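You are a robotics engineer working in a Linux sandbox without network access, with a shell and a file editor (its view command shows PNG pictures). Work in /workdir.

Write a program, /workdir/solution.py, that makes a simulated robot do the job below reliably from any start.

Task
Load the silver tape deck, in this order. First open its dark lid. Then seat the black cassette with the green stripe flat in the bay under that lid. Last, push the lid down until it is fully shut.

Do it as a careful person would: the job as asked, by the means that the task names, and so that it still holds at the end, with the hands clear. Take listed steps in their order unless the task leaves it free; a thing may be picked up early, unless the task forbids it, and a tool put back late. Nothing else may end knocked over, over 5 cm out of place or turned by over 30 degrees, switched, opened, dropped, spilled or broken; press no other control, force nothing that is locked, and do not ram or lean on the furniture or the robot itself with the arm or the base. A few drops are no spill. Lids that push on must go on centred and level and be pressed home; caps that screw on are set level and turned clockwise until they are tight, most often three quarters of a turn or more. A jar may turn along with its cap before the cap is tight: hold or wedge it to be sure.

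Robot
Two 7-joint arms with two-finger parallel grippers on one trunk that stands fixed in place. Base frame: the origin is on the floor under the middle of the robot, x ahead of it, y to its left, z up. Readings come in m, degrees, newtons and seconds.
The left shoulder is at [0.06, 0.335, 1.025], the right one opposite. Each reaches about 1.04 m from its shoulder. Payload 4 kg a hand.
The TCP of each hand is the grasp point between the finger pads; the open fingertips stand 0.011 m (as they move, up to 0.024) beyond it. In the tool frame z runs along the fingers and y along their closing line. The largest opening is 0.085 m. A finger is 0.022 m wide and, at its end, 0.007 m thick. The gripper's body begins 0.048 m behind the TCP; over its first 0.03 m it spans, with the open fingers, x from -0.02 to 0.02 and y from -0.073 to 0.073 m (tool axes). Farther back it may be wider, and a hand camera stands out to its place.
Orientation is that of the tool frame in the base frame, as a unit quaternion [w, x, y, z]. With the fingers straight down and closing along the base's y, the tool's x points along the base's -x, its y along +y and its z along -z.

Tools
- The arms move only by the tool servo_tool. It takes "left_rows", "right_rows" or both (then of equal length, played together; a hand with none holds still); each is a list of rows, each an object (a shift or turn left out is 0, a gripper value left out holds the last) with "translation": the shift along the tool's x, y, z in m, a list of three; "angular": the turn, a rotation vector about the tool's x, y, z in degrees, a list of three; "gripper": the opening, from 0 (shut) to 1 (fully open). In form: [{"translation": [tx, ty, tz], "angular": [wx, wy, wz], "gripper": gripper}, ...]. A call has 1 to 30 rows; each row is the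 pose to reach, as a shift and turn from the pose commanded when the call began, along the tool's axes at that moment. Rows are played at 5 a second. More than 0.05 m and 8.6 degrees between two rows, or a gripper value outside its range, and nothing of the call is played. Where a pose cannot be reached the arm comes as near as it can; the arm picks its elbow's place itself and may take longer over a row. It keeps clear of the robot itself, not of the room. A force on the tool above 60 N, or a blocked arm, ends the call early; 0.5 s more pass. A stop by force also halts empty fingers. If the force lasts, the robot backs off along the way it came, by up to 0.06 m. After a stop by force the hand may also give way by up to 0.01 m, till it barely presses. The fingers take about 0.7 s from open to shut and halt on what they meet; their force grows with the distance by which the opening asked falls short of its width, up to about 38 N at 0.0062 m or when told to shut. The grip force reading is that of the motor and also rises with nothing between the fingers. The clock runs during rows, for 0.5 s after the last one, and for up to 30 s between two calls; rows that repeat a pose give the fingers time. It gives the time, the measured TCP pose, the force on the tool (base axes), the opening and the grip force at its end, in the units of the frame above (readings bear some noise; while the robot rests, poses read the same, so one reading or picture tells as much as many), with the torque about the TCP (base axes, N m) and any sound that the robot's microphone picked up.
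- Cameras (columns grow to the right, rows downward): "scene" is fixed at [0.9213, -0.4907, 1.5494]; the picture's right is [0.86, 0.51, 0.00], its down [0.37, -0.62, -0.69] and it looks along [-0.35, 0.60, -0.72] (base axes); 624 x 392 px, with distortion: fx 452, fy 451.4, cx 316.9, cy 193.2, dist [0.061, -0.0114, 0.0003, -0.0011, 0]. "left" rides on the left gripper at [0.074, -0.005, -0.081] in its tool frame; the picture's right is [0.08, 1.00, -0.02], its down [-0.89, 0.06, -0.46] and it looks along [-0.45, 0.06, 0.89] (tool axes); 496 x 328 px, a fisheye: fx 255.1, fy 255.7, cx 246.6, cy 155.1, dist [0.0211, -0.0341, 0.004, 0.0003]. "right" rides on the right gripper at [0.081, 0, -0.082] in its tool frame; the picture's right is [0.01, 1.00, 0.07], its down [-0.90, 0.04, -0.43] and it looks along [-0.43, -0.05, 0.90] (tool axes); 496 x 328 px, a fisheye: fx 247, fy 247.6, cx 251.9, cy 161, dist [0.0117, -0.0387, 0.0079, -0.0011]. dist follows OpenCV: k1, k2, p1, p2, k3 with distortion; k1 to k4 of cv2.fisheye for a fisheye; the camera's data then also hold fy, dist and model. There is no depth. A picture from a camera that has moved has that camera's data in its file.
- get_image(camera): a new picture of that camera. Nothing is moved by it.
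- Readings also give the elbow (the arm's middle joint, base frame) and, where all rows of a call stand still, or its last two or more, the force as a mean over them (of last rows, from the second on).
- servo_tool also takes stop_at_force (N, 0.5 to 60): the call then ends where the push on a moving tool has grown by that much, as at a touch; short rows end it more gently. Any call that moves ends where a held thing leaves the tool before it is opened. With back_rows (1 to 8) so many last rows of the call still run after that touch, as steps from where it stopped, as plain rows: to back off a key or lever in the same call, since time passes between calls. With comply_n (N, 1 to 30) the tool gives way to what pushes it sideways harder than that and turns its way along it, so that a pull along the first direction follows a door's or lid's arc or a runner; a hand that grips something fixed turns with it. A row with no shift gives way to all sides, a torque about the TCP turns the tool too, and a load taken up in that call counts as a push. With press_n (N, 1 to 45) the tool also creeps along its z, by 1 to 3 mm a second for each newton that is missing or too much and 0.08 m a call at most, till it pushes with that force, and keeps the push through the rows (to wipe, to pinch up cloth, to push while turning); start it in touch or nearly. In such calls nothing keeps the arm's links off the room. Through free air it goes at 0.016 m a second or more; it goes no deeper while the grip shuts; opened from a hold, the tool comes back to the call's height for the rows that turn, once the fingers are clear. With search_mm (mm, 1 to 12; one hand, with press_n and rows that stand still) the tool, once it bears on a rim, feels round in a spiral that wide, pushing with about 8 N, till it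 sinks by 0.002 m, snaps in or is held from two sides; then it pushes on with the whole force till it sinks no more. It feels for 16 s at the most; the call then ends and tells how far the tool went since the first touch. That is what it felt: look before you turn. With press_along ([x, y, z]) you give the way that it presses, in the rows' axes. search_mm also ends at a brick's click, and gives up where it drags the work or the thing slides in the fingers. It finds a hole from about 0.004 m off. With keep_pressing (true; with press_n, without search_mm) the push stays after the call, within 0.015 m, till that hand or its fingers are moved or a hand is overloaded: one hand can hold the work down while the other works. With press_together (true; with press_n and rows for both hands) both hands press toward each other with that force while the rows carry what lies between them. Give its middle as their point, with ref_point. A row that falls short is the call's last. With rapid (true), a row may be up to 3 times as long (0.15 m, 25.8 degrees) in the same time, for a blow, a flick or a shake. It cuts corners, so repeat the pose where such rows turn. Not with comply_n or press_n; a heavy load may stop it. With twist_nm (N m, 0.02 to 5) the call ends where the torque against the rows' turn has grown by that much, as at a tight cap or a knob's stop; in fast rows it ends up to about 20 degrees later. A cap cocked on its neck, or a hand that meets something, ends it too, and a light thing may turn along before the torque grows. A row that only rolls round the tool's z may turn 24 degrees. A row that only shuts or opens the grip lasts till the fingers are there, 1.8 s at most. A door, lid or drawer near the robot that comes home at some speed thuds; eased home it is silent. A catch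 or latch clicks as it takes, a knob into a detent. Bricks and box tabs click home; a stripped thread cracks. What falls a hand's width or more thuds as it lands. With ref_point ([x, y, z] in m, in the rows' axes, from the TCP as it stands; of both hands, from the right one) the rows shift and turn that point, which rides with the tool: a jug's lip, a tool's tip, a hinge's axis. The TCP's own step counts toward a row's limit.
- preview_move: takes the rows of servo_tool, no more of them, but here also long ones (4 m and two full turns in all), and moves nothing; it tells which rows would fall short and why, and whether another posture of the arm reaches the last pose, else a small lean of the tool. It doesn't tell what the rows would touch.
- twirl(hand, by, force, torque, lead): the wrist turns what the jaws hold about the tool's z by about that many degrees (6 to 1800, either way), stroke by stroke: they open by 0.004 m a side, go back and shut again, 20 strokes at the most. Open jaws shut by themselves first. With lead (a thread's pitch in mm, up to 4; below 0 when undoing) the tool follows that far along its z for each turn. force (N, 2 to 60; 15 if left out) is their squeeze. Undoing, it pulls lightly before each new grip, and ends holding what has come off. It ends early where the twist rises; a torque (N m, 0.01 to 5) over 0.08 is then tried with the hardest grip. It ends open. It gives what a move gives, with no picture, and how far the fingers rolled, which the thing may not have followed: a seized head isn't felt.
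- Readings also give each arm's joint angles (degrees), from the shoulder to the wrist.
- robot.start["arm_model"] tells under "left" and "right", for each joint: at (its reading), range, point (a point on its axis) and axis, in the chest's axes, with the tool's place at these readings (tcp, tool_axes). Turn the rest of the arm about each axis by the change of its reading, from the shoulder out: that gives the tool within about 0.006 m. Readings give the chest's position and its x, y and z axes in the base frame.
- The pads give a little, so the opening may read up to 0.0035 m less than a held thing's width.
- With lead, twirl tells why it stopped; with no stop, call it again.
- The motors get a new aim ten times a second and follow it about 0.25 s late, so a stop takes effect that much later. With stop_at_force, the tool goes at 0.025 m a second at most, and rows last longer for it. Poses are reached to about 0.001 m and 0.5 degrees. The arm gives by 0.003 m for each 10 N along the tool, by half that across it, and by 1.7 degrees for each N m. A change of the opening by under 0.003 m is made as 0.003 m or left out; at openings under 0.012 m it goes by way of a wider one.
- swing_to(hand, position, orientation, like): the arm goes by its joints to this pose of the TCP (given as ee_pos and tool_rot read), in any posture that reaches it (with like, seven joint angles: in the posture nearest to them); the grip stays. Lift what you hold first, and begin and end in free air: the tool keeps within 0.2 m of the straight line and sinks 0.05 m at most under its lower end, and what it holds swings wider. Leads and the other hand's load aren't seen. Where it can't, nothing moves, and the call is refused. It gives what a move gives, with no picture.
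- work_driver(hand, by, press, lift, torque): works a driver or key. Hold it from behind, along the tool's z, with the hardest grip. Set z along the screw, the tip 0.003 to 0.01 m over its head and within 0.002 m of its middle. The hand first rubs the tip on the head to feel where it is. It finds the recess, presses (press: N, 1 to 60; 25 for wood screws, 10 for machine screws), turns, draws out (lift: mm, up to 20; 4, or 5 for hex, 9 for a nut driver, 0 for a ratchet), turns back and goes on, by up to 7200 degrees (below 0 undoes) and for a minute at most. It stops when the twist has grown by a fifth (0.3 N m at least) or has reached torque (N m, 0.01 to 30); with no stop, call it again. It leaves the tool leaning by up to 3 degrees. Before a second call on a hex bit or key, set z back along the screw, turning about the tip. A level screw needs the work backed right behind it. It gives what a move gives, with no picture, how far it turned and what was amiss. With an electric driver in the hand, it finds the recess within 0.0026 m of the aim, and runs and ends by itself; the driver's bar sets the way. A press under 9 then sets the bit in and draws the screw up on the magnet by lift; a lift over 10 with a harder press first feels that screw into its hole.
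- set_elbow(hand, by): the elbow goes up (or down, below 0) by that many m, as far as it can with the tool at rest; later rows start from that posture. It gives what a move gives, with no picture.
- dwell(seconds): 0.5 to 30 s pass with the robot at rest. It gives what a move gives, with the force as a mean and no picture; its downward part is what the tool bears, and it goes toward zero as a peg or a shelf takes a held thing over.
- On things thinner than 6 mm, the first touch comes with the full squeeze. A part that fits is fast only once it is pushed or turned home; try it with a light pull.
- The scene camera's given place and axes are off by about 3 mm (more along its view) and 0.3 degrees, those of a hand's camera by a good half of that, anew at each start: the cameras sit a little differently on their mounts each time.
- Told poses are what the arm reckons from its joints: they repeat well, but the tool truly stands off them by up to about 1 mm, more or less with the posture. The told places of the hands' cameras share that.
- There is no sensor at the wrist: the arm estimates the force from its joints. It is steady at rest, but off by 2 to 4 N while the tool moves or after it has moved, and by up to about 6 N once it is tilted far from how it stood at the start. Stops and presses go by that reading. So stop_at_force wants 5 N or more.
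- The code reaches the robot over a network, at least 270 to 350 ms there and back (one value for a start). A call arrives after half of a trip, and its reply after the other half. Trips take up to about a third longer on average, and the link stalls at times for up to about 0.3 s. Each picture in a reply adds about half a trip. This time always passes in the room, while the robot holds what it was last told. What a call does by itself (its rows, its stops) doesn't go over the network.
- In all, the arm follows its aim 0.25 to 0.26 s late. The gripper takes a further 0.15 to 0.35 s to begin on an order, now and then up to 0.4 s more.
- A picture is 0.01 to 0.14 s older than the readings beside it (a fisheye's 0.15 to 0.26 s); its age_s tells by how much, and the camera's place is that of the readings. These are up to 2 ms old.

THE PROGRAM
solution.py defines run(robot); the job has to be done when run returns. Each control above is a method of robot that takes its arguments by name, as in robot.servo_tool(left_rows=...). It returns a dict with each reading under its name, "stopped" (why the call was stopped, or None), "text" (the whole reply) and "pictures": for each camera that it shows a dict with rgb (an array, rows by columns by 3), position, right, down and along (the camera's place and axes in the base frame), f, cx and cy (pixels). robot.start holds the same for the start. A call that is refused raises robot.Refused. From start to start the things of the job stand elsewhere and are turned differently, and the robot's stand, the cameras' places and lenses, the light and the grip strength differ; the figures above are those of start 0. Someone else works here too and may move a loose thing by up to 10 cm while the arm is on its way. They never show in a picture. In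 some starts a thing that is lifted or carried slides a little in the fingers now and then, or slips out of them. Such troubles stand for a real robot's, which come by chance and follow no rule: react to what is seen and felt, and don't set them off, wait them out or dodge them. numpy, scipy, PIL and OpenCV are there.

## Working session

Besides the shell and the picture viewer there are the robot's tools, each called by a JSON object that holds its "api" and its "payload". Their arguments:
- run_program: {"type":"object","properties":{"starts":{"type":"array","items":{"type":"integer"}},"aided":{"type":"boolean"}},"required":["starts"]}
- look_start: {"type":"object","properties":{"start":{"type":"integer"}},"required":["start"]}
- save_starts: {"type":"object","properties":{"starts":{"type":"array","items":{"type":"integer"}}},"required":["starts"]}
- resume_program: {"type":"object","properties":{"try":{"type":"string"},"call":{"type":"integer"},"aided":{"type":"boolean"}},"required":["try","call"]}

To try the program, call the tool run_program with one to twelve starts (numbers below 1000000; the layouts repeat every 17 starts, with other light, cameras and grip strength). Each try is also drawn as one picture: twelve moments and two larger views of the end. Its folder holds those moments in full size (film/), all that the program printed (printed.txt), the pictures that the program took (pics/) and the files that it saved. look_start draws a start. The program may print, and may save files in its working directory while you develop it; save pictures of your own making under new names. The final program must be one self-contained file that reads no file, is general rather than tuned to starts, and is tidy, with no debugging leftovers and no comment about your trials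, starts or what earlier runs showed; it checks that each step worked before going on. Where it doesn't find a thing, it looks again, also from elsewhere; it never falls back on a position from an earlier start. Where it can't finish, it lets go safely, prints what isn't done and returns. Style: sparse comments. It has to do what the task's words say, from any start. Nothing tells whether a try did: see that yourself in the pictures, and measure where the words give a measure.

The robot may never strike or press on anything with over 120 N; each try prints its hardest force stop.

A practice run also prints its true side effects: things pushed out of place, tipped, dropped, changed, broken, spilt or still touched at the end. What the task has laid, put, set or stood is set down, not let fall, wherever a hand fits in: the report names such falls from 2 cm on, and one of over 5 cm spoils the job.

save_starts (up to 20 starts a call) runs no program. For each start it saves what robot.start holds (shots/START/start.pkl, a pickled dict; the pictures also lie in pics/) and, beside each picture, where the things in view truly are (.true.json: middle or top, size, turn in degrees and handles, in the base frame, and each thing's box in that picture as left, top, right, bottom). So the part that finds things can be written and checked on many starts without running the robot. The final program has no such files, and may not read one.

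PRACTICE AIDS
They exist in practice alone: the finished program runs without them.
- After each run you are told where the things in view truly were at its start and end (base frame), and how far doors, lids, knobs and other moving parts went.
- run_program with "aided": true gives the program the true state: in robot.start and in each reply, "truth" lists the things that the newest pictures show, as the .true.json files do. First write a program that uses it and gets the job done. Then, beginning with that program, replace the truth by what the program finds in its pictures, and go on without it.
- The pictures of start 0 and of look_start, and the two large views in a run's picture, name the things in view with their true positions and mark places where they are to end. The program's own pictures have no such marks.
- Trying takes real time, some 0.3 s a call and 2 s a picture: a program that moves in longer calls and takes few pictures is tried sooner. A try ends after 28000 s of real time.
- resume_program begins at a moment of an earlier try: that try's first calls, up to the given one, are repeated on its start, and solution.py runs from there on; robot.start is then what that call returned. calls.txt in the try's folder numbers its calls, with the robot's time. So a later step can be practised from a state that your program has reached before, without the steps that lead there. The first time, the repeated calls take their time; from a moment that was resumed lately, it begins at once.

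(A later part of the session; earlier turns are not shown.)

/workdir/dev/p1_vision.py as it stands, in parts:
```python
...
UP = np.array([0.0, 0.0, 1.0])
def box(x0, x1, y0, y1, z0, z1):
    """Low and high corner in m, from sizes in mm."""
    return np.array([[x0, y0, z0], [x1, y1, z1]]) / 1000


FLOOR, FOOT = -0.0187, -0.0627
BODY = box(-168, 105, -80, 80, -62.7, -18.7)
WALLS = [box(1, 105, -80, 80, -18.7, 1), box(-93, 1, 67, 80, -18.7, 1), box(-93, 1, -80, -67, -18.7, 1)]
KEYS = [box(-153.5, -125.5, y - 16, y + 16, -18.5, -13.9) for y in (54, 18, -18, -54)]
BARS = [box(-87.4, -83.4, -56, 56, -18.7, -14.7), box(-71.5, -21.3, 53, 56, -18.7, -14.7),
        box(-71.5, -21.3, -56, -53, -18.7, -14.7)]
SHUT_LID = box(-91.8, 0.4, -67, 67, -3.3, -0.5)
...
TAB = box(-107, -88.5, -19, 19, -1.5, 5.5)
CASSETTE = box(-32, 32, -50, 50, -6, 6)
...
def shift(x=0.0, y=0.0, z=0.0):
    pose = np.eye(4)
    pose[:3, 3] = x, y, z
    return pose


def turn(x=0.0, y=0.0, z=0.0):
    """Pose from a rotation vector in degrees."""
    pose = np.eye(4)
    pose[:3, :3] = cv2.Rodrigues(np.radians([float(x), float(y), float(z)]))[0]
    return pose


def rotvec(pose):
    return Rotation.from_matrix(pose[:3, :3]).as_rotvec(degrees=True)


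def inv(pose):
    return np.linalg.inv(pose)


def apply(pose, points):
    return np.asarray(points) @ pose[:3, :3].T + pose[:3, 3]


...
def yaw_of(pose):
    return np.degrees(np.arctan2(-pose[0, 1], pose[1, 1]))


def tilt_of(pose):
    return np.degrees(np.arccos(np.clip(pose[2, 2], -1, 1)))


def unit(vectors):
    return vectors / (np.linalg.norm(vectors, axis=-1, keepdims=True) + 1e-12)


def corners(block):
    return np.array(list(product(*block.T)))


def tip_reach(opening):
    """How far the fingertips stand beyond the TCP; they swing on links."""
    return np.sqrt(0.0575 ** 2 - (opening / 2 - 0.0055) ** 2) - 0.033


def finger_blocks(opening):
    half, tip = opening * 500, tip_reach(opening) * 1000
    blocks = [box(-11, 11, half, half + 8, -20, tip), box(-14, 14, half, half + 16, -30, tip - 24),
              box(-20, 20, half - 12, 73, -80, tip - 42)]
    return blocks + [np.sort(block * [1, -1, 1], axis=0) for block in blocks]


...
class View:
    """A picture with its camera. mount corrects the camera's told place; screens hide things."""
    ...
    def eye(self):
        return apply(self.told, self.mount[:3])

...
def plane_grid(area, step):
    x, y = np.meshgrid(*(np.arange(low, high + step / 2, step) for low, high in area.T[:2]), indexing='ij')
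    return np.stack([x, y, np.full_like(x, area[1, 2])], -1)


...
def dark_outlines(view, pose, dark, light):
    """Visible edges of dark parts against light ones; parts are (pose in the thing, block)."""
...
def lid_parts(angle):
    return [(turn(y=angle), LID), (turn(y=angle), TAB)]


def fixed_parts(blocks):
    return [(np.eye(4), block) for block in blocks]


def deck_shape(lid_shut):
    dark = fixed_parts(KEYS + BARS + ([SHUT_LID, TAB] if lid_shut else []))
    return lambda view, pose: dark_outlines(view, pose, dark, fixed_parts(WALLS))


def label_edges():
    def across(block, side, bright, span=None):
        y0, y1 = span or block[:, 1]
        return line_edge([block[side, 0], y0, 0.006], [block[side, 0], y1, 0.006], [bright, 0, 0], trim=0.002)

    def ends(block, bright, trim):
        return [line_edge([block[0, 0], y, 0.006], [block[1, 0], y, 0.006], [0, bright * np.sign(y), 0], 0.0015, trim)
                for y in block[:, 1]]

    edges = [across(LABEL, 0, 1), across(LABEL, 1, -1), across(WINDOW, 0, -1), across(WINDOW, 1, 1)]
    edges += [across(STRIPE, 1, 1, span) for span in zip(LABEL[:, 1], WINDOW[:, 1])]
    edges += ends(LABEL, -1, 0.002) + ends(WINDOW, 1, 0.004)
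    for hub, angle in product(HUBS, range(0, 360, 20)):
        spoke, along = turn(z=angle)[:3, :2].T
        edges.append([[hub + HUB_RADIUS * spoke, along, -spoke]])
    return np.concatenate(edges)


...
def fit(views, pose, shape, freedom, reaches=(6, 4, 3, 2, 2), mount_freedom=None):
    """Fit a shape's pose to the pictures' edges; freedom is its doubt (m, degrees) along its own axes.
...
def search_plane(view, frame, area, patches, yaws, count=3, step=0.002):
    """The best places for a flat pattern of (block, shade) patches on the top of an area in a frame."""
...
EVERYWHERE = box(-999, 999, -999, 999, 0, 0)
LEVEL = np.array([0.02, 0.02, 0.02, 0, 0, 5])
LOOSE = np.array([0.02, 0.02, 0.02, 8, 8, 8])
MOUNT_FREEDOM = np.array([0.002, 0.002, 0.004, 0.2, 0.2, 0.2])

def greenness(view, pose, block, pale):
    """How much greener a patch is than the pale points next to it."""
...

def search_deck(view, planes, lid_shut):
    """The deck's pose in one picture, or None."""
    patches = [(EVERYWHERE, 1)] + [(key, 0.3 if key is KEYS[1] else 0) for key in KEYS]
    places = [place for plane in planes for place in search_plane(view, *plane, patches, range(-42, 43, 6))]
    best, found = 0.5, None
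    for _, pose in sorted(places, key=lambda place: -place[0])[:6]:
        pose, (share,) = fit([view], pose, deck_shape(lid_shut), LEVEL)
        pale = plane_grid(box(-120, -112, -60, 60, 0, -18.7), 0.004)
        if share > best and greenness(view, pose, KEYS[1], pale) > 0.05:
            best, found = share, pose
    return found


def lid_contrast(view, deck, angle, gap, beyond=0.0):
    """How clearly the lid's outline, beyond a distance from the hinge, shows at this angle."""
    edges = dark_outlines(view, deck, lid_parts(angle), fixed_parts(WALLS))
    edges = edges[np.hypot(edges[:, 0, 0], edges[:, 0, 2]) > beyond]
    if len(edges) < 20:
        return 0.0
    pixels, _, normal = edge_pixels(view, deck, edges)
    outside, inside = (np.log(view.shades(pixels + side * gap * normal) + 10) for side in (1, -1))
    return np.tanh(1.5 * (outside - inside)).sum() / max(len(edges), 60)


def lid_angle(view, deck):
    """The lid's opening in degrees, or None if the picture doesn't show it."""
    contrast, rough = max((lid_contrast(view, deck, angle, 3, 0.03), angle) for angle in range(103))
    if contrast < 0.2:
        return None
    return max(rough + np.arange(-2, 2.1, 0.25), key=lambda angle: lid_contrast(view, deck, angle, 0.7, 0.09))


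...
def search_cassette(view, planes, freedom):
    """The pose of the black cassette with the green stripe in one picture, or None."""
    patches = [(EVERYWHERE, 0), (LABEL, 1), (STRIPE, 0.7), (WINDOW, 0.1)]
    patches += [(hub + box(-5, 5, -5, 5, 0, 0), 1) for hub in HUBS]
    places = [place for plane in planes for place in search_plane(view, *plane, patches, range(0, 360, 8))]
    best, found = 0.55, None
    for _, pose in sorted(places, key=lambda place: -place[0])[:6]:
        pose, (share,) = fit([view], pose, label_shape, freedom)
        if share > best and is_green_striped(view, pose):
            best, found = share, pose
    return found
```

```bash
cd /workdir/dev && python3 - <<'E'
s=open('p1_vision.py').read()
a=s.index("def deck_shape("); b=s.index("def label_edges(")
s=s[:a]+'''def deck_shape(lid):
    """The deck's edges with the lid at that angle; of the keys alone if the angle is None."""
    dark, screens = fixed_parts(KEYS), fixed_parts(WALLS)
    if lid is not None and lid < 3:
        dark += fixed_parts(BARS + [SHUT_LID, TAB])
    elif lid is not None:
        dark += fixed_parts(BARS)
        screens += lid_parts(lid)
    return lambda view, pose: dark_outlines(view, pose, dark, screens)


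'''+s[b:]
a=s.index("def search_deck("); b=s.index("def lid_contrast(")
s=s[:a]+'''def best_fit(view, poses, shape, freedom, is_right, least):
    best, found = least, None
    for pose in poses:
        pose, (share,) = fit([view], pose, shape, freedom)
        if share > best and is_right(view, pose):
            best, found = share, pose
    return found


def likely_places(view, planes, patches, yaws):
    places = [place for plane in planes for place in search_plane(view, *plane, patches, yaws)]
    return [pose for _, pose in sorted(places, key=lambda place: -place[0])[:8]]


def has_green_key(view, pose):
    return greenness(view, pose, KEYS[1], plane_grid(box(-120, -112, -60, 60, 0, -18.7), 0.004)) > 0.05


def search_deck(view, planes, lid, freedom):
    """The deck's pose in one picture, or None."""
    patches = [(EVERYWHERE, 1)] + [(key, 0.3 if key is KEYS[1] else 0) for key in KEYS]
    poses = likely_places(view, planes, patches, range(-42, 43, 6))
    return best_fit(view, poses, deck_shape(lid), freedom, has_green_key, 0.45)


'''+s[b:]
a=s.index("    places = [place for plane in planes for place in search_plane(view, *plane, patches, range(0, 360, 8))]")
s=s[:a]+'''    poses = likely_places(view, planes, patches, range(0, 360, 8))
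    return best_fit(view, poses, label_shape, freedom, is_green_striped, 0.55)
'''
s=s.replace("LOOSE = np","FLAT = np.array([0.02, 0.02, 0, 0, 0, 5])\nLOOSE = np")
open('p1_vision.py','w').write(s)
E
cat > p2_arm.py <<'E'


# ---------------------------------------------------------------- the working arm

SHOULDER = np.array([0.06, -0.335, 1.025])
WRIST_TO_TCP, WRIST_REACH = 0.3095, 0.723
OPEN = 0.085
CAMERA_BODY = box(45, 105, -25, 25, -110, -62)
WRIST_BODY = box(-45, 45, -45, 45, -180, -78)


def tool(pitch=0.0, roll=0.0):
    """The tool's axes, pitched ahead from straight down and then rolled about the fingers."""
    return turn(y=180 - pitch) @ turn(z=roll)


def read_pose(reply, hand):
    pose = shift(*reply[hand + '_ee_pos'])
    pose[:3, :3] = Rotation.from_quat(np.roll(reply[hand + '_tool_rot'], -1)).as_matrix()
    return pose


def bearing(point):
    return np.degrees(np.arctan2(point[1] - SHOULDER[1], point[0] - SHOULDER[0]))


def coordinates(pose):
    """Position, lean and roll of the tool; the roll runs from one stop of the wrist (0) to the other (360)."""
    lean = unit(np.cross(-UP, pose[:3, 2])) * (180 - tilt_of(pose))
    roll = yaw_of(inv(turn(*lean) @ tool()) @ pose)
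    return np.r_[pose[:3, 3], lean, (roll + bearing(pose[:3, 3])) % 360]


def pose_from(values):
    return shift(*values[:3]) @ turn(*values[3:6]) @ tool(0, values[6] - bearing(values))


def in_reach(pose):
    stretch = np.linalg.norm(apply(pose, [0, 0, -WRIST_TO_TCP]) - SHOULDER)
    return stretch < WRIST_REACH and 20 < coordinates(pose)[6] < 340


def gap(one, other):
    """Distance and angle between two poses."""
    step = inv(one) @ other
    return np.linalg.norm(step[:3, 3]), np.linalg.norm(rotvec(step))


def is_near(one, other, distance, angle):
    return bool(np.all(np.less(gap(one, other), (distance, angle))))


def between(start, end, stride):
    start, end = coordinates(start), coordinates(end)
    count = max(int(np.ceil(np.linalg.norm((end - start)[:3]) / stride)), 1)
    while True:
        poses = [pose_from(values) for values in np.linspace(start, end, count + 1)]
        if abs(end[6] - start[6]) < 20 * count and all(is_near(a, b, 0.048, 8) for a, b in zip(poses, poses[1:])):
            return poses[1:]
        count += 1


class Arm:
    """The right arm. aim is the pose last commanded, pose the one measured."""

    def __init__(self, robot):
        self.robot = robot
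        self.mount = np.zeros(6)
        self.read(robot.start)
        self.aim = self.pose

    def read(self, reply):
        self.pose = read_pose(reply, 'right')
        self.width = reply['right_width']

    def swing(self, pose):
        """Go by the joints, into a posture with the elbow up."""
        quaternion = np.roll(Rotation.from_matrix(pose[:3, :3]).as_quat(), 1)
        joints = [bearing(pose[:3, 3]), 20, 0, 80, 0, 80, 180 - coordinates(pose)[6]]
        self.read(self.robot.swing_to(hand='right', position=pose[:3, 3].tolist(), orientation=quaternion.tolist(),
                                      like=[float(angle) for angle in joints]))
        self.aim = self.pose

    def move(self, *poses, opening=None, stride=0.03, touching=False, **options):
        """Go through the poses; tells whether that was done without a stop."""
        poses = [self.aim, *poses]
        path = [pose for start, end in zip(poses, poses[1:]) for pose in between(start, end, stride)] + poses[-1:]
        for first in range(0, len(path), 20):
            part = path[first:first + 20]
            rows = [{'translation': step[:3, 3].tolist(), 'angular': rotvec(step).tolist()}
                    for step in inv(self.aim) @ part]
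            if opening is not None:
                rows = [{**row, 'gripper': opening / OPEN} for row in rows]
            reply = self.robot.servo_tool(right_rows=rows, **options)
            self.read(reply)
            self.aim = part[-1]
            if reply['stopped'] or 'out of reach' in reply['text']:
                self.aim = self.pose
                return False
        if not touching and not is_near(self.aim, self.pose, 0.0025, 1):
            self.aim = self.pose
        return is_near(poses[-1], self.pose, 0.02, 5)

    def grip(self, opening):
        self.move(opening=opening, touching=True)
        return self.width

    def look(self):
        picture = self.robot.get_image(camera='right')['pictures']['right']
        return View(picture, self.mount, [(self.pose, block) for block in finger_blocks(self.width)])


def park_left_hand(robot):
    pose = read_pose(robot.start, 'left')
    way = apply(inv(pose), [0.36, 0.42, max(pose[2, 3], 1.16)])
    count = int(np.linalg.norm(way) / 0.04) + 1
    robot.servo_tool(left_rows=[{'translation': (way * (i + 1) / count).tolist()} for i in range(count)])
E
cat > p3_job.py <<'E'


# ---------------------------------------------------------------- the job

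SEAT = shift(-0.049, 0, FLOOR + 0.006)
SIDE_VIEW = shift(-0.14, -0.02, 0.075) @ tool(30, 90)
FRONT_VIEW = shift(-0.16, 0, 0.06) @ tool(50, 180)
ROUND_VIEWS = [shift(-0.2, 0, 0.13) @ tool(18, 15), SIDE_VIEW, shift(-0.15, 0.02, 0.08) @ tool(30, 270), FRONT_VIEW]
CLEAR = shift(-0.24, 0, 0.16) @ tool(30, 180)
APPROACH_OPENING = 0.078


class Unfinished(Exception):
    pass


def hand_points(opening):
    blocks = finger_blocks(opening) + [CAMERA_BODY, WRIST_BODY]
    return np.concatenate([list(product(*np.linspace(*block, 5).T)) for block in blocks])


def grip_on_cassette(roll, lean, skew):
    """The tool's pose in the cassette's frame: leaning along its length, skewed across it."""
    pose = turn(lean) @ turn(y=skew) @ tool(0, roll)
    tips = apply(pose, [[x, y, tip_reach(0.064)] for x in (-0.011, 0.011) for y in (-0.039, 0.039)])
    along = tips[:, 1].mean() - 0.009 * np.sin(np.radians(lean))
    return shift(-tips[:, 0].mean(), -along, -0.0028 - 0.0003 * abs(skew) - tips[:, 2].min()) @ pose


class Job:
    def __init__(self, robot):
        self.robot = robot
        self.arm = Arm(robot)
        self.deck = self.lid = self.cassette = self.held = None

    # Looking

    def survey(self):
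        """Pictures of the whole work top, each from another place."""
        yield View(self.robot.get_image(camera='scene')['pictures']['scene'])
        for y, roll in ((-0.1, 180), (0.12, 150), (-0.32, 200)):
            self.arm.move(shift(0.55, y, 1.08) @ tool(45, roll), opening=OPEN)
            yield self.arm.look()
        yield View(self.robot.get_image(camera='scene')['pictures']['scene'])

    def get_ready(self):
        park_left_hand(self.robot)
        for x, y in ((0.4, -0.25), (0.33, -0.3), (0.48, -0.2)):
            try:
                return self.arm.swing(shift(x, y, 1.18) @ tool(0, 15))
            except self.robot.Refused:
                continue

    def find_deck(self):
        planes = [(np.eye(4), box(450, 1050, -550, 550, 0, z)) for z in (770, 850, 930)]
        for view in self.survey():
            for lid in (0, None):
                deck = search_deck(view, planes, lid, LEVEL)
                if deck is not None and self.measure_deck(deck):
                    return
        raise Unfinished('the tape deck was not found')

    def measure_deck(self, deck):
        """Look from all round; that gives the deck's pose and the hand camera's true place."""
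        views = []
        for stand in ROUND_VIEWS:
            self.arm.move(deck @ stand, opening=OPEN)
            views.append(self.arm.look())
            if len(views) == 1:
                planes = [(deck, box(-260, -20, -120, 120, 0, z)) for z in (-45, -14, 15)]
                deck = search_deck(views[0], planes, None, LEVEL)
                if deck is None:
                    return False
        deck, _ = fit(views, deck, deck_shape(None), LEVEL, WIDE, MOUNT_FREEDOM)
        self.lid = lid_angle(views[1], deck)
        self.deck, shares = fit(views, deck, deck_shape(self.lid), LEVEL, mount_freedom=MOUNT_FREEDOM)
        return self.lid is not None and np.median(shares) > 0.45

    def inspect_deck(self, stand):
        """Update the deck's place and its lid's angle."""
        self.arm.move(self.deck @ stand, opening=OPEN)
        view = self.arm.look()
        deck = search_deck(view, [(self.deck, box(-260, -20, -120, 120, 0, -13.9))], None, FLAT)
        lid = None if deck is None else lid_angle(view, deck)
        if lid is None:
            self.arm.move(self.deck @ CLEAR)
            self.find_deck()
        else:
            self.deck, self.lid = fit([view], deck, deck_shape(lid), FLAT)[0], lid

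    def over(self, pose, pitch, roll):
        """A place to look at something from, clear of the open lid."""
        x, y, z = apply(inv(self.deck), pose[:3, 3])
        return self.deck @ shift(min(x - 0.05, -0.13), y, max(z + 0.085, 0.055)) @ tool(pitch, roll)

    def cassette_views(self):
        if self.cassette is not None:
            for rise, pitch, roll in ((0, 30, 90), (0.07, 40, 180)):
                self.arm.move(shift(z=rise) @ self.over(self.cassette, pitch, roll), opening=OPEN)
                yield self.arm.look()
        yield from self.survey()

    def find_cassette(self):
        """Find it on the top, on the deck or leaning against it; gives the close pictures of it."""
        lying = [(self.deck, box(-500, 100, -450, 450, 0, -50.7)), (self.deck, box(-190, 10, -90, 90, 0, -4))]
        leaning = [(self.deck @ shift(-0.168, 0, FLOOR) @ turn(y=-slope), box(-70, 40, -130, 130, 0, 12))
                   for slope in (25, 45, 65)]
        for view in self.cassette_views():
            for planes in (lying, leaning):
                pose = search_cassette(view, planes, LOOSE if view.screens else FLAT)
                views = None if pose is None else self.measure_cassette(pose)
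                if views:
                    return views
        raise Unfinished('the black cassette with the green stripe was not found')

    def measure_cassette(self, pose):
        """Fix its pose by two close pictures that agree."""
        views = []
        for pitch, roll in ((30, 90), (45, 180), (30, 250), (20, 130), (30, 50)):
            self.arm.move(self.over(pose, pitch, roll), opening=OPEN)
            view = self.arm.look()
            seen = search_cassette(view, [(pose, box(-140, 140, -140, 140, 0, 6))], LOOSE)
            if seen is None:
                continue
            views = views + [view] if is_near(seen, pose, 0.008, 10) else [view]
            pose, shares = fit(views, seen, label_shape, LOOSE)
            if len(views) > 1 and min(shares) > 0.4:
                self.cassette = self.settled(views, pose)
                return views
        return None

    def settled(self, views, pose):
        """Fit the pose anew as a level one if the cassette lies on the bare top."""
        if tilt_of(pose) < 3 and pose[2, 3] < self.deck[2, 3] + FOOT + 0.01:
            return fit(views, shift(*pose[:3, 3]) @ turn(z=yaw_of(pose)), label_shape, LEVEL)[0]
        return pose

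    def is_seated(self, views):
        if not is_near(self.cassette, self.deck @ SEAT, 0.06, 181):
            return False
        for view in views:
            view.screens.append((self.cassette, CASSETTE * 1.04))
        self.deck, _ = fit(views, self.deck, deck_shape(self.lid), FLAT, WIDE)
        pose = inv(self.deck) @ self.cassette
        x, y, z = pose[:3, 3] - SEAT[:3, 3]
        outer = apply(pose, corners(CASSETTE))
        between_bars = outer[:, 0].min() > BARS[0][1, 0] - 0.001 and abs(y) < 0.0035
        return between_bars and x < 0.006 and abs(z) < 0.003 and tilt_of(pose) < 1.8 and abs(pose[0, 1]) < 0.1

    # The lid

    def on_lid(self, angle, point, pitch, finger):
        """The tool's pose that brings a point of the fingers to a point of the lid."""
        spot = apply(turn(y=angle), point)
        return self.deck @ shift(*spot) @ tool(pitch, 180) @ shift(*-np.array(finger))

    def lift_tab(self, squeeze):
        """Pinch the tab by its sides and raise the lid until the fingers fit under it."""
        arm, start = self.arm, 0 if self.lid < 3 else self.lid
        finger = [0.006, 0, tip_reach(0.039) - 0.0035]
        arc = [self.on_lid(angle, [-0.1025, 0, 0.002], 47 - 0.5 * angle, finger)
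               for angle in start + (32 - start) * np.linspace(0, 1, 9) ** 1.5]
        arm.move(arc[0] @ shift(z=-0.02), opening=0.052, stride=0.015)
        if arm.move(arc[0], stop_at_force=10):
            arm.grip(squeeze)
            arm.move(*arc[1:], touching=True)
            arm.grip(0.052)
        arm.move(arm.aim @ shift(z=-0.025), stride=0.012)

    def push_lid_up(self):
        finger = [0.011, 0, tip_reach(0.052)]
        arc = [self.on_lid(angle, [-0.075, 0, -0.0015], 50, finger) for angle in np.linspace(self.lid - 12, 97, 12)]
        if self.arm.move(arc[0] @ shift(z=-0.04), opening=0.052, stride=0.02):
            self.arm.move(*arc, stride=0.012, touching=True)
            self.arm.move(self.arm.aim @ shift(z=-0.03), self.deck @ shift(-0.14, 0, 0.09) @ tool(40, 180))

    def open_lid(self):
        squeeze = 0.037
        for _ in range(6):
            if self.lid > 90:
                return
            if self.lid < 23:
                self.lift_tab(squeeze)
                self.inspect_deck(FRONT_VIEW)
                squeeze = 0
            else:
                self.push_lid_up()
                self.inspect_deck(SIDE_VIEW)
        raise Unfinished('the lid did not open')

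    def shut_lid(self):
        arm = self.arm
        for press in (0.006, 0.012, 0.02, 0.025):
            if self.lid > 45:
                hook = [self.on_lid(angle, [-0.107, 0, 0.004], 55, [-0.011, 0, tip_reach(0) - 0.012])
                        for angle in np.linspace(self.lid + 8, 38, 11)]
                arm.move(self.deck @ shift(-0.11, 0, 0.15) @ tool(55, 180), opening=0)
                if arm.move(shift(z=0.025) @ hook[0], stride=0.02):
                    arm.move(*hook, stride=0.012, touching=True)
                self.lid = 30
            arc = [self.on_lid(angle, [-0.097, 0, 0.0055], 40, [-0.011, 0, tip_reach(0)])
                   for angle in np.linspace(self.lid + 12, 3, 8)]
            if arm.move(*arc, opening=0, stride=0.012, touching=True):
                arm.move(shift(z=-0.005 - press) @ arc[-1], stride=0.002, touching=True)
            arm.move(shift(z=0.03) @ arm.pose, stride=0.012)
            self.inspect_deck(SIDE_VIEW)
            if self.lid < 1.8:
                return
        raise Unfinished('the lid did not shut fully')

    # The cassette

    def is_free(self, pose):
        """Whether the open hand clears the top and the deck."""
        points = apply(inv(self.deck) @ pose, hand_points(APPROACH_OPENING))
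        for part, block in fixed_parts([BODY] + WALLS + KEYS + BARS) + lid_parts(self.lid):
            local = apply(inv(part), points)
            if ((local > block[0] - 0.001) & (local < block[1] + 0.001)).all(1).any():
                return False
        return points[:, 2].min() > FOOT - 0.002

    def release_pose(self, held):
        """Where to let go: the near edge just over the bay's floor, the far one as low as the reach allows."""
        for way_round, pitch in product((0, 180), range(19, 37)):
            cassette = shift(-0.0805, 0, FLOOR + 0.0035) @ turn(y=-pitch) @ shift(0.032, 0, 0.006) @ turn(z=way_round)
            pose = self.deck @ cassette @ inv(held)
            if in_reach(pose) and in_reach(shift(-0.005, 0, 0.02) @ pose):
                return pose
        return None

    def plan_grip(self, leans, skews):
        """The plainest grip that can be reached here and at the bay, in the cassette's frame."""
        def cost(choice):
            roll, lean, skew = choice
            camera_sinks = lean * (roll - 180) > 0
            turning = abs(coordinates(self.cassette @ tool(0, roll))[6] - roll - 20)
            return abs(lean) * (1 + camera_sinks) + 6 * abs(skew) + (turning + roll / 2) / 100

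        for choice in sorted(product((90, 270), leans, skews), key=cost):
            grip = grip_on_cassette(*choice)
            pose = self.cassette @ grip
            if (in_reach(pose) and in_reach(shift(z=0.02) @ pose) and self.is_free(pose)
                    and self.release_pose(inv(grip)) is not None):
                return grip
        return None

    def raised(self, pose, rise):
        """A pose that much higher, drawn toward the shoulder as far as the reach asks."""
        pose = shift(z=rise) @ pose
        inward = unit((SHOULDER - pose[:3, 3]) * [1, 1, 0])
        nearer = (shift(*inward * step) @ pose for step in np.arange(0, 0.08, 0.003))
        return next(filter(in_reach, nearer), pose)

    def still_there(self, view):
        pose, (share,) = fit([view], self.cassette, label_shape, LEVEL, WIDE)
        return share > 0.3 and is_near(pose, self.cassette, 0.006, 4)

    def pick(self, grip, views):
        arm = self.arm
        pose = self.cassette @ grip
        arm.move(self.raised(pose, 0.09), opening=OPEN)
        arm.move(self.raised(pose, 0.03), stride=0.015)
        view = arm.look()
        if self.still_there(view):
            views = views + [view]
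            self.cassette = self.settled(views, fit(views, self.cassette, label_shape, LOOSE)[0])
            pose = self.cassette @ grip
            arm.move(self.cassette @ shift(z=0.014) @ grip, opening=APPROACH_OPENING, stride=0.008)
            if arm.move(pose, stop_at_force=8) and self.still_there(arm.look()):
                if abs(arm.grip(0) - 0.064) < 0.005:
                    self.held = inv(grip)
                    return True
                arm.grip(APPROACH_OPENING)
        arm.move(shift(z=0.02) @ arm.aim, self.raised(pose, 0.09), stride=0.015)
        return False

    def carry(self, *poses, **options):
        """Move with the cassette; tells whether it is still in the fingers."""
        arrived = self.arm.move(*poses, **options)
        self.cassette = self.arm.pose @ self.held
        if not arrived:
            self.arm.grip(0)
        if self.arm.width < 0.055:
            self.held = None
        elif not arrived:
            raise Unfinished('the way to the bay is blocked')
        return self.held is not None

    def aim_at_bay(self):
        """See the held cassette and the bay in one picture; gives the pose to let go in."""
        arm = self.arm
        view = arm.look()
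        seen = search_cassette(view, [(arm.pose @ self.held, box(-20, 30, -40, 40, 0, 6))], IN_FINGERS)
        if seen is not None:
            self.held = inv(arm.pose) @ seen
        view.screens.append((arm.pose @ self.held, CASSETTE * 1.05))
        deck, (share,) = fit([view], self.deck, deck_shape(self.lid), FLAT * [1, 1, 1, 1, 1, 0.02])
        if share > 0.4:
            self.deck = deck
        release = self.release_pose(self.held)
        if release is None:
            raise Unfinished('the bay is out of reach')
        return release

    def insert(self):
        arm = self.arm
        release = self.release_pose(self.held)
        lifted = self.raised(arm.aim, max(self.deck[2, 3] + 0.018 - self.cassette[2, 3], 0.025))
        entry = shift(*self.deck[:3, 0] * -0.08 + UP * 0.028) @ release
        if not (self.carry(shift(z=0.015) @ arm.aim, lifted, entry, stride=0.025)):
            return
        for back, rise in ((0.005, 0.02), (0, 0.007)):
            if not self.carry(shift(-back, 0, rise) @ release, stride=0.012):
                return
            release = self.aim_at_bay()
        if self.carry(shift(z=0.004) @ release, release, stride=0.002, touching=True):
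            arm.grip(0.072)
            self.held, self.cassette = None, self.deck @ SEAT
            arm.move(arm.aim @ shift(z=-0.05), stride=0.012)

    def slide(self, goal):
        """Rest two fingertips on the cassette and slide it toward a pose."""
        arm, start = self.arm, self.cassette
        twist = np.clip((yaw_of(goal) - yaw_of(start) + 90) % 180 - 90, -30, 30)
        top = apply(start, [0, 0, 0.006])
        fingers = tool(45, 180) @ shift(0.011, 0, -tip_reach(0.03))
        first = shift(*top) @ turn(z=yaw_of(self.deck) - twist / 2) @ fingers
        last = shift(*apply(goal, [0, 0, 0.006])) @ turn(z=yaw_of(self.deck) + twist / 2) @ fingers
        if arm.move(shift(z=0.04) @ first, opening=0.03, stride=0.02):
            arm.move(shift(z=-0.004) @ first, stride=0.005, touching=True)
            arm.move(shift(z=-0.004) @ last, stride=0.004, touching=True)
            arm.move(shift(z=0.04) @ arm.aim, stride=0.01)

    def load_cassette(self):
        for _ in range(14):
            views = self.find_cassette()
            if self.is_seated(views):
                return
            x, _, z = apply(inv(self.deck), self.cassette[:3, 3])
            grip = self.plan_grip(range(-15, 16, 3), [0])
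            if grip is None and z < FOOT + 0.012:
                self.slide(shift(*unit((SHOULDER - self.cassette[:3, 3]) * [1, 1, 0]) * 0.04) @ self.cassette)
                continue
            if grip is None and x > -0.085:
                self.slide(self.deck @ SEAT)
                continue
            if grip is None:
                grip = self.plan_grip(range(-42, 43, 6), range(-6, 7, 2))
            if grip is None:
                raise Unfinished('the cassette lies where it cannot be gripped')
            if self.pick(grip, views):
                self.insert()
        raise Unfinished('the cassette could not be seated')

    def withdraw(self):
        arm = self.arm
        if self.held is not None:
            arm.move(shift(z=-0.12) @ arm.aim, stop_at_force=6)
            arm.grip(APPROACH_OPENING)
        if self.deck is not None:
            arm.move(arm.aim @ shift(z=-0.05), stride=0.015)
            arm.move(self.deck @ CLEAR, opening=OPEN)


def run(robot):
    job = Job(robot)
    steps = [('find the tape deck', job.find_deck), ('open the lid', job.open_lid),
             ('seat the cassette', job.load_cassette), ('shut the lid', job.shut_lid)]
    try:
        job.get_ready()
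        while steps:
            steps[0][1]()
            steps.pop(0)
        print('Done: the cassette is seated and the lid is shut.')
    except (Unfinished, robot.Refused) as trouble:
        print(f"Stopped, as {trouble}. Not done: {', '.join(name for name, _ in steps)}.")
    job.withdraw()
E
python3 - <<'E'
s=open('p1_vision.py').read()
s=s.replace("MOUNT_FREEDOM = np","IN_FINGERS = np.array([0.002, 0.02, 0.004, 10, 1, 1])\nWIDE = (12, 8, 6, 4, 3, 2, 2)\nMOUNT_FREEDOM = np")
open('p1_vision.py','w').write(s)
E
cat > harness.py <<'E'


# ================= development harness =================
import pickle, sys, traceback
np.set_printoptions(precision=1, suppress=True, linewidth=200)
_log = open('log.txt', 'w')
def L(*a):
    print(*a, file=_log, flush=True)

class Spy:
    def __init__(self, robot):
        self._r = robot; self.start = robot.start; self.Refused = robot.Refused; self.n = 0; self.calls = 0; self.truth = robot.start.get('truth'); self.t = 0
    def get_image(self, **kw):
        r = self._r.get_image(**kw); self.n += 1; self.calls += 1
        self.truth = r.get('truth')
        J = self.job
        pickle.dump(dict(pictures=r['pictures'], truth=self.truth, pose=J.arm.pose, width=J.arm.width, mount=J.arm.mount.copy(), deck=J.deck, lid=J.lid, cassette=J.cassette, held=J.held), open(f'p{self.n:02d}.pkl', 'wb'))
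        L(f'      #{self.calls} pic p{self.n:02d}', kw['camera'])
        return r
    def __getattr__(self, name):
        f = getattr(self._r, name)
        def g(**kw):
            self.calls += 1
            try: r = f(**kw)
            except self.Refused as e:
                L('      REFUSED', name, e); print('REFUSED', name, e); raise
            self.t = r.get('t', self.t); self.last = r
            notes = {k: v for k, v in r.items() if not k.startswith(('left_', 'right_', 'chest')) and k not in ('text', 't', 'truth', 'pictures') and 'joints allow' not in k and v}
            L(f'      #{self.calls} t{self.t}', name, len(kw.get('right_rows', [])), r.get('right_ee_pos'), 'F', r.get('right_force'), 'w', r.get('right_width'), r.get('right_finger_force'), 'q', np.round(r.get('right_joint angles')).astype(int), notes or '')
            if notes: print(f'#{self.calls} t{self.t}', str(notes)[:150])
            return r
        return g

def _state(job):
    out = []
    th = job.robot.truth or []
    if job.deck is not None:
        out += ['deck', job.deck[:3, 3] * 1000, round(yaw_of(job.deck), 1), 'lid', job.lid]
        for t in th:
            if t['name'] == 'tape deck lid':
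                out += ['ERR', (job.deck[:3, 3] - t['pivot']) * 1000, 'true', t['now']]; break
    if job.cassette is not None:
        c = inv(job.deck) @ job.cassette
        out += ['cas', job.cassette[:3, 3] * 1000, 'rel', c[:3, 3] * 1000, round(yaw_of(c), 1), 'tilt', round(tilt_of(c), 1)]
        cs = [t for t in th if t['name'] == 'cassette tape']
        if cs:
            now = job.cassette if job.held is None else job.arm.pose @ job.held
            t = min(cs, key=lambda t: np.linalg.norm(now[:3, 3] - t['centre']))
            out += ['ERR', (now[:3, 3] - t['centre']) * 1000, 'tilt', t['tilt']]
    if job.held is not None:
        out += ['held', job.held[:3, 3] * 1000, np.degrees(job.held[:2, 2])]
    return out

def _wrap(name):
    f = getattr(Job, name)
    def g(self, *a, **k):
        L('>', name)
        r = f(self, *a, **k)
        L('<', name, r if isinstance(r, (bool, np.bool_, type(None))) else '*', *_state(self))
        _seq.append(name[:9] + {True: '+', False: '-'}.get(r if isinstance(r, (bool, np.bool_)) else None, ''))
        return r
    setattr(Job, name, g)
_seq = []
for _n in ['measure_deck', 'inspect_deck', 'measure_cassette', 'is_seated', 'lift_tab', 'push_lid_up', 'shut_lid', 'pick', 'aim_at_bay', 'insert', 'slide', 'shove', 'set_down']:
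    if hasattr(Job, _n): _wrap(_n)
_init = Job.__init__
def _i(self, robot):
    robot.job = self; _init(self, robot)
Job.__init__ = _i
_run = run
def run(robot):
    spy = Spy(robot)
    try: (globals().get('experiment') or _run)(spy)
    finally:
        print(' '.join(s for s in _seq if not s.startswith(('inspect', 'measure_', 'aim'))), 't', spy.t, 'pics', spy.n)
E
cat > build.sh <<'E'
#!/bin/bash
cd /workdir/dev
cat p1_vision.py p2_arm.py p3_job.py > full.py
if [ "$1" = final ]; then cp full.py ../solution.py; else cat full.py harness.py "$@" > ../solution.py; fi
python3 -c "import ast;ast.parse(open('/workdir/solution.py').read())"; wc -l ../solution.py
E
chmod +x build.sh; ./build.sh; python3 - <<'E'
import sys; sys.path.insert(0,'/workdir/dev')
from full import *
np.set_printoptions(precision=1,suppress=True)
for ch in [(90,0,0),(90,15,0),(270,15,0),(90,36,0),(90,0,-4)]:
    g=grip_on_cassette(*ch)
    print(ch,(apply(g,[[x,y,tip_reach(.064)] for x in(-.011,.011) for y in (-.032,.032)])*1000).round(1).tolist(),'cam',apply(g,[.081,0,-.082])*1000,'wrist',apply(g,[0,0,-.3])*1000)
E
```

```text
1000 ../solution.py
(90, 0, 0) [[-32.0, -11.0, -2.8], [32.0, -11.0, -2.8], [-32.0, 11.0, -2.8], [32.0, 11.0, -2.8]] cam [-0.  81.  97.2] wrist [ -0.    0.  315.2]
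(90, 15, 0) [[-32.0, -8.3, -2.8], [32.0, -8.3, -2.8], [-32.0, 13.0, 2.9], [32.0, 13.0, 2.9]] cam [ -0.   54.7 117.6] wrist [ -0.  -80.  307.2]
(270, 15, 0) [[32.0, 13.0, 2.9], [-32.0, 13.0, 2.9], [32.0, -8.3, -2.8], [-32.0, -8.3, -2.8]] cam [   0.  -101.8   75.7] wrist [ -0.  -80.  307.2]
(90, 36, 0) [[-32.0, -3.6, -2.8], [32.0, -3.6, -2.8], [-32.0, 14.2, 10.1], [32.0, 14.2, 10.1]] cam [ -0.   12.  132.2] wrist [  -0.  -181.6  261. ]
(90, 0, -4) [[-31.9, -11.0, -3.5], [31.9, -11.0, 1.0], [-31.9, 11.0, -3.5], [31.9, 11.0, 1.0]] cam [-7.  81.  98.5] wrist [-22.2   0.  316. ]
```

{"api": "run_program", "payload": {"starts": [4,6], "aided": true}}

```text
start 4: the program ran to its end; ended at 144 s after 65 calls; force stops 0; side effects: none; picture: runs/009_start4/film.png
truly, at the start (base frame, m): tape deck lid middle [0.87, -0.148, 0.858], turned to -0.0 degrees (shut 0.0, open 100.0); cassette tape middle [0.61, 0.017, 0.802], turned 21.0 degrees; tape deck bay top [0.873, -0.148, 0.84], turned -94.0 degrees; yellow label record middle [0.663, 0.155, 0.797], turned -6.0 degrees; straw goat middle [0.67, -0.393, 0.862], turned -40.0 degrees; record player stop key middle [0.794, 0.107, 0.862], slid to -0.0 (shut 0.0, open 0.002); record player start key middle [0.797, 0.157, 0.862], slid to -0.0 (shut 0.0, open 0.002); cassette tape middle [0.646, -0.204, 0.802], turned -102.0 degrees; red label record middle [0.676, 0.365, 0.797], turned 25.0 degrees
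truly, at the end (base frame, m): tape deck lid middle [0.869, -0.148, 0.858], turned to -0.0 degrees (shut 0.0, open 100.0); cassette tape middle [0.872, -0.146, 0.846], turned -94.0 degrees; tape deck bay top [0.873, -0.148, 0.84], turned -94.0 degrees; tape deck play key middle [0.783, -0.125, 0.843], slid to -0.0 (shut 0.0, open 0.003); tape deck fast forward key middle [0.781, -0.161, 0.843], slid to -0.0 (shut 0.0, open 0.003); tape deck rewind key middle [0.785, -0.089, 0.843], slid to -0.0 (shut 0.0, open 0.003); tape deck stop key middle [0.779, -0.197, 0.843], slid to -0.0 (shut 0.0, open 0.003); cassette tape middle [0.646, -0.204, 0.802], turned -102.0 degrees; tape deck middle [0.89, -0.149, 0.826], turned -94.0 degrees; straw goat middle [0.67, -0.393, 0.862], turned -40.0 degrees; record player stop key middle [0.794, 0.107, 0.862], slid to -0.0 (shut 0.0, open 0.002); record player start key middle [0.797, 0.157, 0.862], slid to -0.0 (shut 0.0, open 0.002); archive bench slide top drawer middle [0.754, -0.161, 0.669], slid to 0.0 (shut 0.0, open 0.368); slide scanner power switch middle [0.839, -0.417, 0.856], slid to 0.0 (shut 0.0, open 0.014); yellow label record middle [0.663, 0.155, 0.797], turned -6.0 degrees; record player tone arm middle [0.955, 0.122, 0.899], turned to -0.0 degrees (shut 0.0, open 4.0)
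truly, parts that move: tape deck lid turns from 0 (shut) to 100 (open) degrees: -0 at the start, -0 to 96.3 on the way, -0 at the end; record player stop key slides from 0 (shut) to 2 (open) mm: -0 at the start, -0 to -0 on the way, -0 at the end; record player start key slides from 0 (shut) to 2 (open) mm: -0 at the start, -0 to -0 on the way, -0 at the end; tape deck play key slides from 0 (shut) to 3 (open) mm: -0 at the start, -0 to -0 on the way, -0 at the end; tape deck fast forward key slides from 0 (shut) to 3 (open) mm: -0 at the start, -0 to -0 on the way, -0 at the end; tape deck rewind key slides from 0 (shut) to 3 (open) mm: -0 at the start, -0 to -0 on the way, -0 at the end; tape deck stop key slides from 0 (shut) to 3 (open) mm: -0 at the start, -0 to -0 on the way, -0 at the end; archive bench slide top drawer slides from 0 (shut) to 368 (open) mm: 0 at the start, 0 to 0 on the way, 0 at the end
#60 t132.3 {'heard': 'thud'}
Done: the cassette is seated and the lid is shut.
lift_tab push_lid_ is_seated- pick+ insert is_seated+ shut_lid t 143.7 pics 19

start 6: the program ran to its end; ended at 140 s after 64 calls; force stops 0; side effects: none; picture: runs/009_start6/film.png
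truly, at the start (base frame, m): tape deck lid middle [0.857, 0.02, 0.856], turned to -0.0 degrees (shut 0.0, open 100.0); cassette tape middle [0.63, 0.089, 0.799], turned -174.0 degrees; tape deck bay top [0.861, 0.02, 0.837], turned -84.0 degrees; cactus middle [0.698, -0.228, 0.874], turned 163.0 degrees; cassette tape middle [0.647, -0.074, 0.799], turned -92.0 degrees; yellow label record middle [0.602, 0.283, 0.794], turned 4.0 degrees; record player stop key middle [0.739, 0.258, 0.859], slid to -0.0 (shut 0.0, open 0.002); record player start key middle [0.733, 0.308, 0.859], slid to -0.0 (shut 0.0, open 0.002)
truly, at the end (base frame, m): tape deck lid middle [0.857, 0.019, 0.856], turned to -0.0 degrees (shut 0.0, open 100.0); cassette tape middle [0.862, 0.02, 0.843], turned -83.0 degrees; tape deck bay top [0.86, 0.02, 0.837], turned -84.0 degrees; tape deck fast forward key middle [0.772, -0.008, 0.84], slid to -0.0 (shut 0.0, open 0.003); tape deck play key middle [0.768, 0.027, 0.84], slid to -0.0 (shut 0.0, open 0.003); tape deck stop key middle [0.776, -0.044, 0.84], slid to -0.0 (shut 0.0, open 0.003); tape deck rewind key middle [0.764, 0.063, 0.84], slid to -0.0 (shut 0.0, open 0.003); cassette tape middle [0.647, -0.074, 0.799], turned -92.0 degrees; lid middle [0.87, -0.165, 0.884], turned -25.0 degrees; cactus middle [0.698, -0.228, 0.874], turned 163.0 degrees; tape deck middle [0.877, 0.022, 0.823], turned -84.0 degrees; record player stop key middle [0.739, 0.258, 0.859], slid to -0.0 (shut 0.0, open 0.002); pill bottle middle [0.87, -0.165, 0.841], turned -25.0 degrees; record player start key middle [0.733, 0.308, 0.859], slid to -0.0 (shut 0.0, open 0.002); archive bench slide top drawer middle [0.746, -0.013, 0.667], slid to 0.0 (shut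 0.0, open 0.368); slide scanner power switch middle [0.873, -0.25, 0.853], slid to 0.0 (shut 0.0, open 0.014)
truly, parts that move: tape deck lid turns from 0 (shut) to 100 (open) degrees: -0 at the start, -0 to 97.7 on the way, -0 at the end; record player stop key slides from 0 (shut) to 2 (open) mm: -0 at the start, -0 to -0 on the way, -0 at the end; record player start key slides from 0 (shut) to 2 (open) mm: -0 at the start, -0 to -0 on the way, -0 at the end; tape deck fast forward key slides from 0 (shut) to 3 (open) mm: -0 at the start, -0 to -0 on the way, -0 at the end; tape deck play key slides from 0 (shut) to 3 (open) mm: -0 at the start, -0 to -0 on the way, -0 at the end; tape deck stop key slides from 0 (shut) to 3 (open) mm: -0 at the start, -0 to -0 on the way, -0 at the end; tape deck rewind key slides from 0 (shut) to 3 (open) mm: -0 at the start, -0 to -0 on the way, -0 at the end; archive bench slide top drawer slides from 0 (shut) to 368 (open) mm: 0 at the start, 0 to 0 on the way, 0 at the end
#59 t128.3 {'heard': 'thud'}
Done: the cassette is seated and the lid is shut.
lift_tab push_lid_ is_seated- pick+ insert is_seated+ shut_lid t 139.7 pics 19
```

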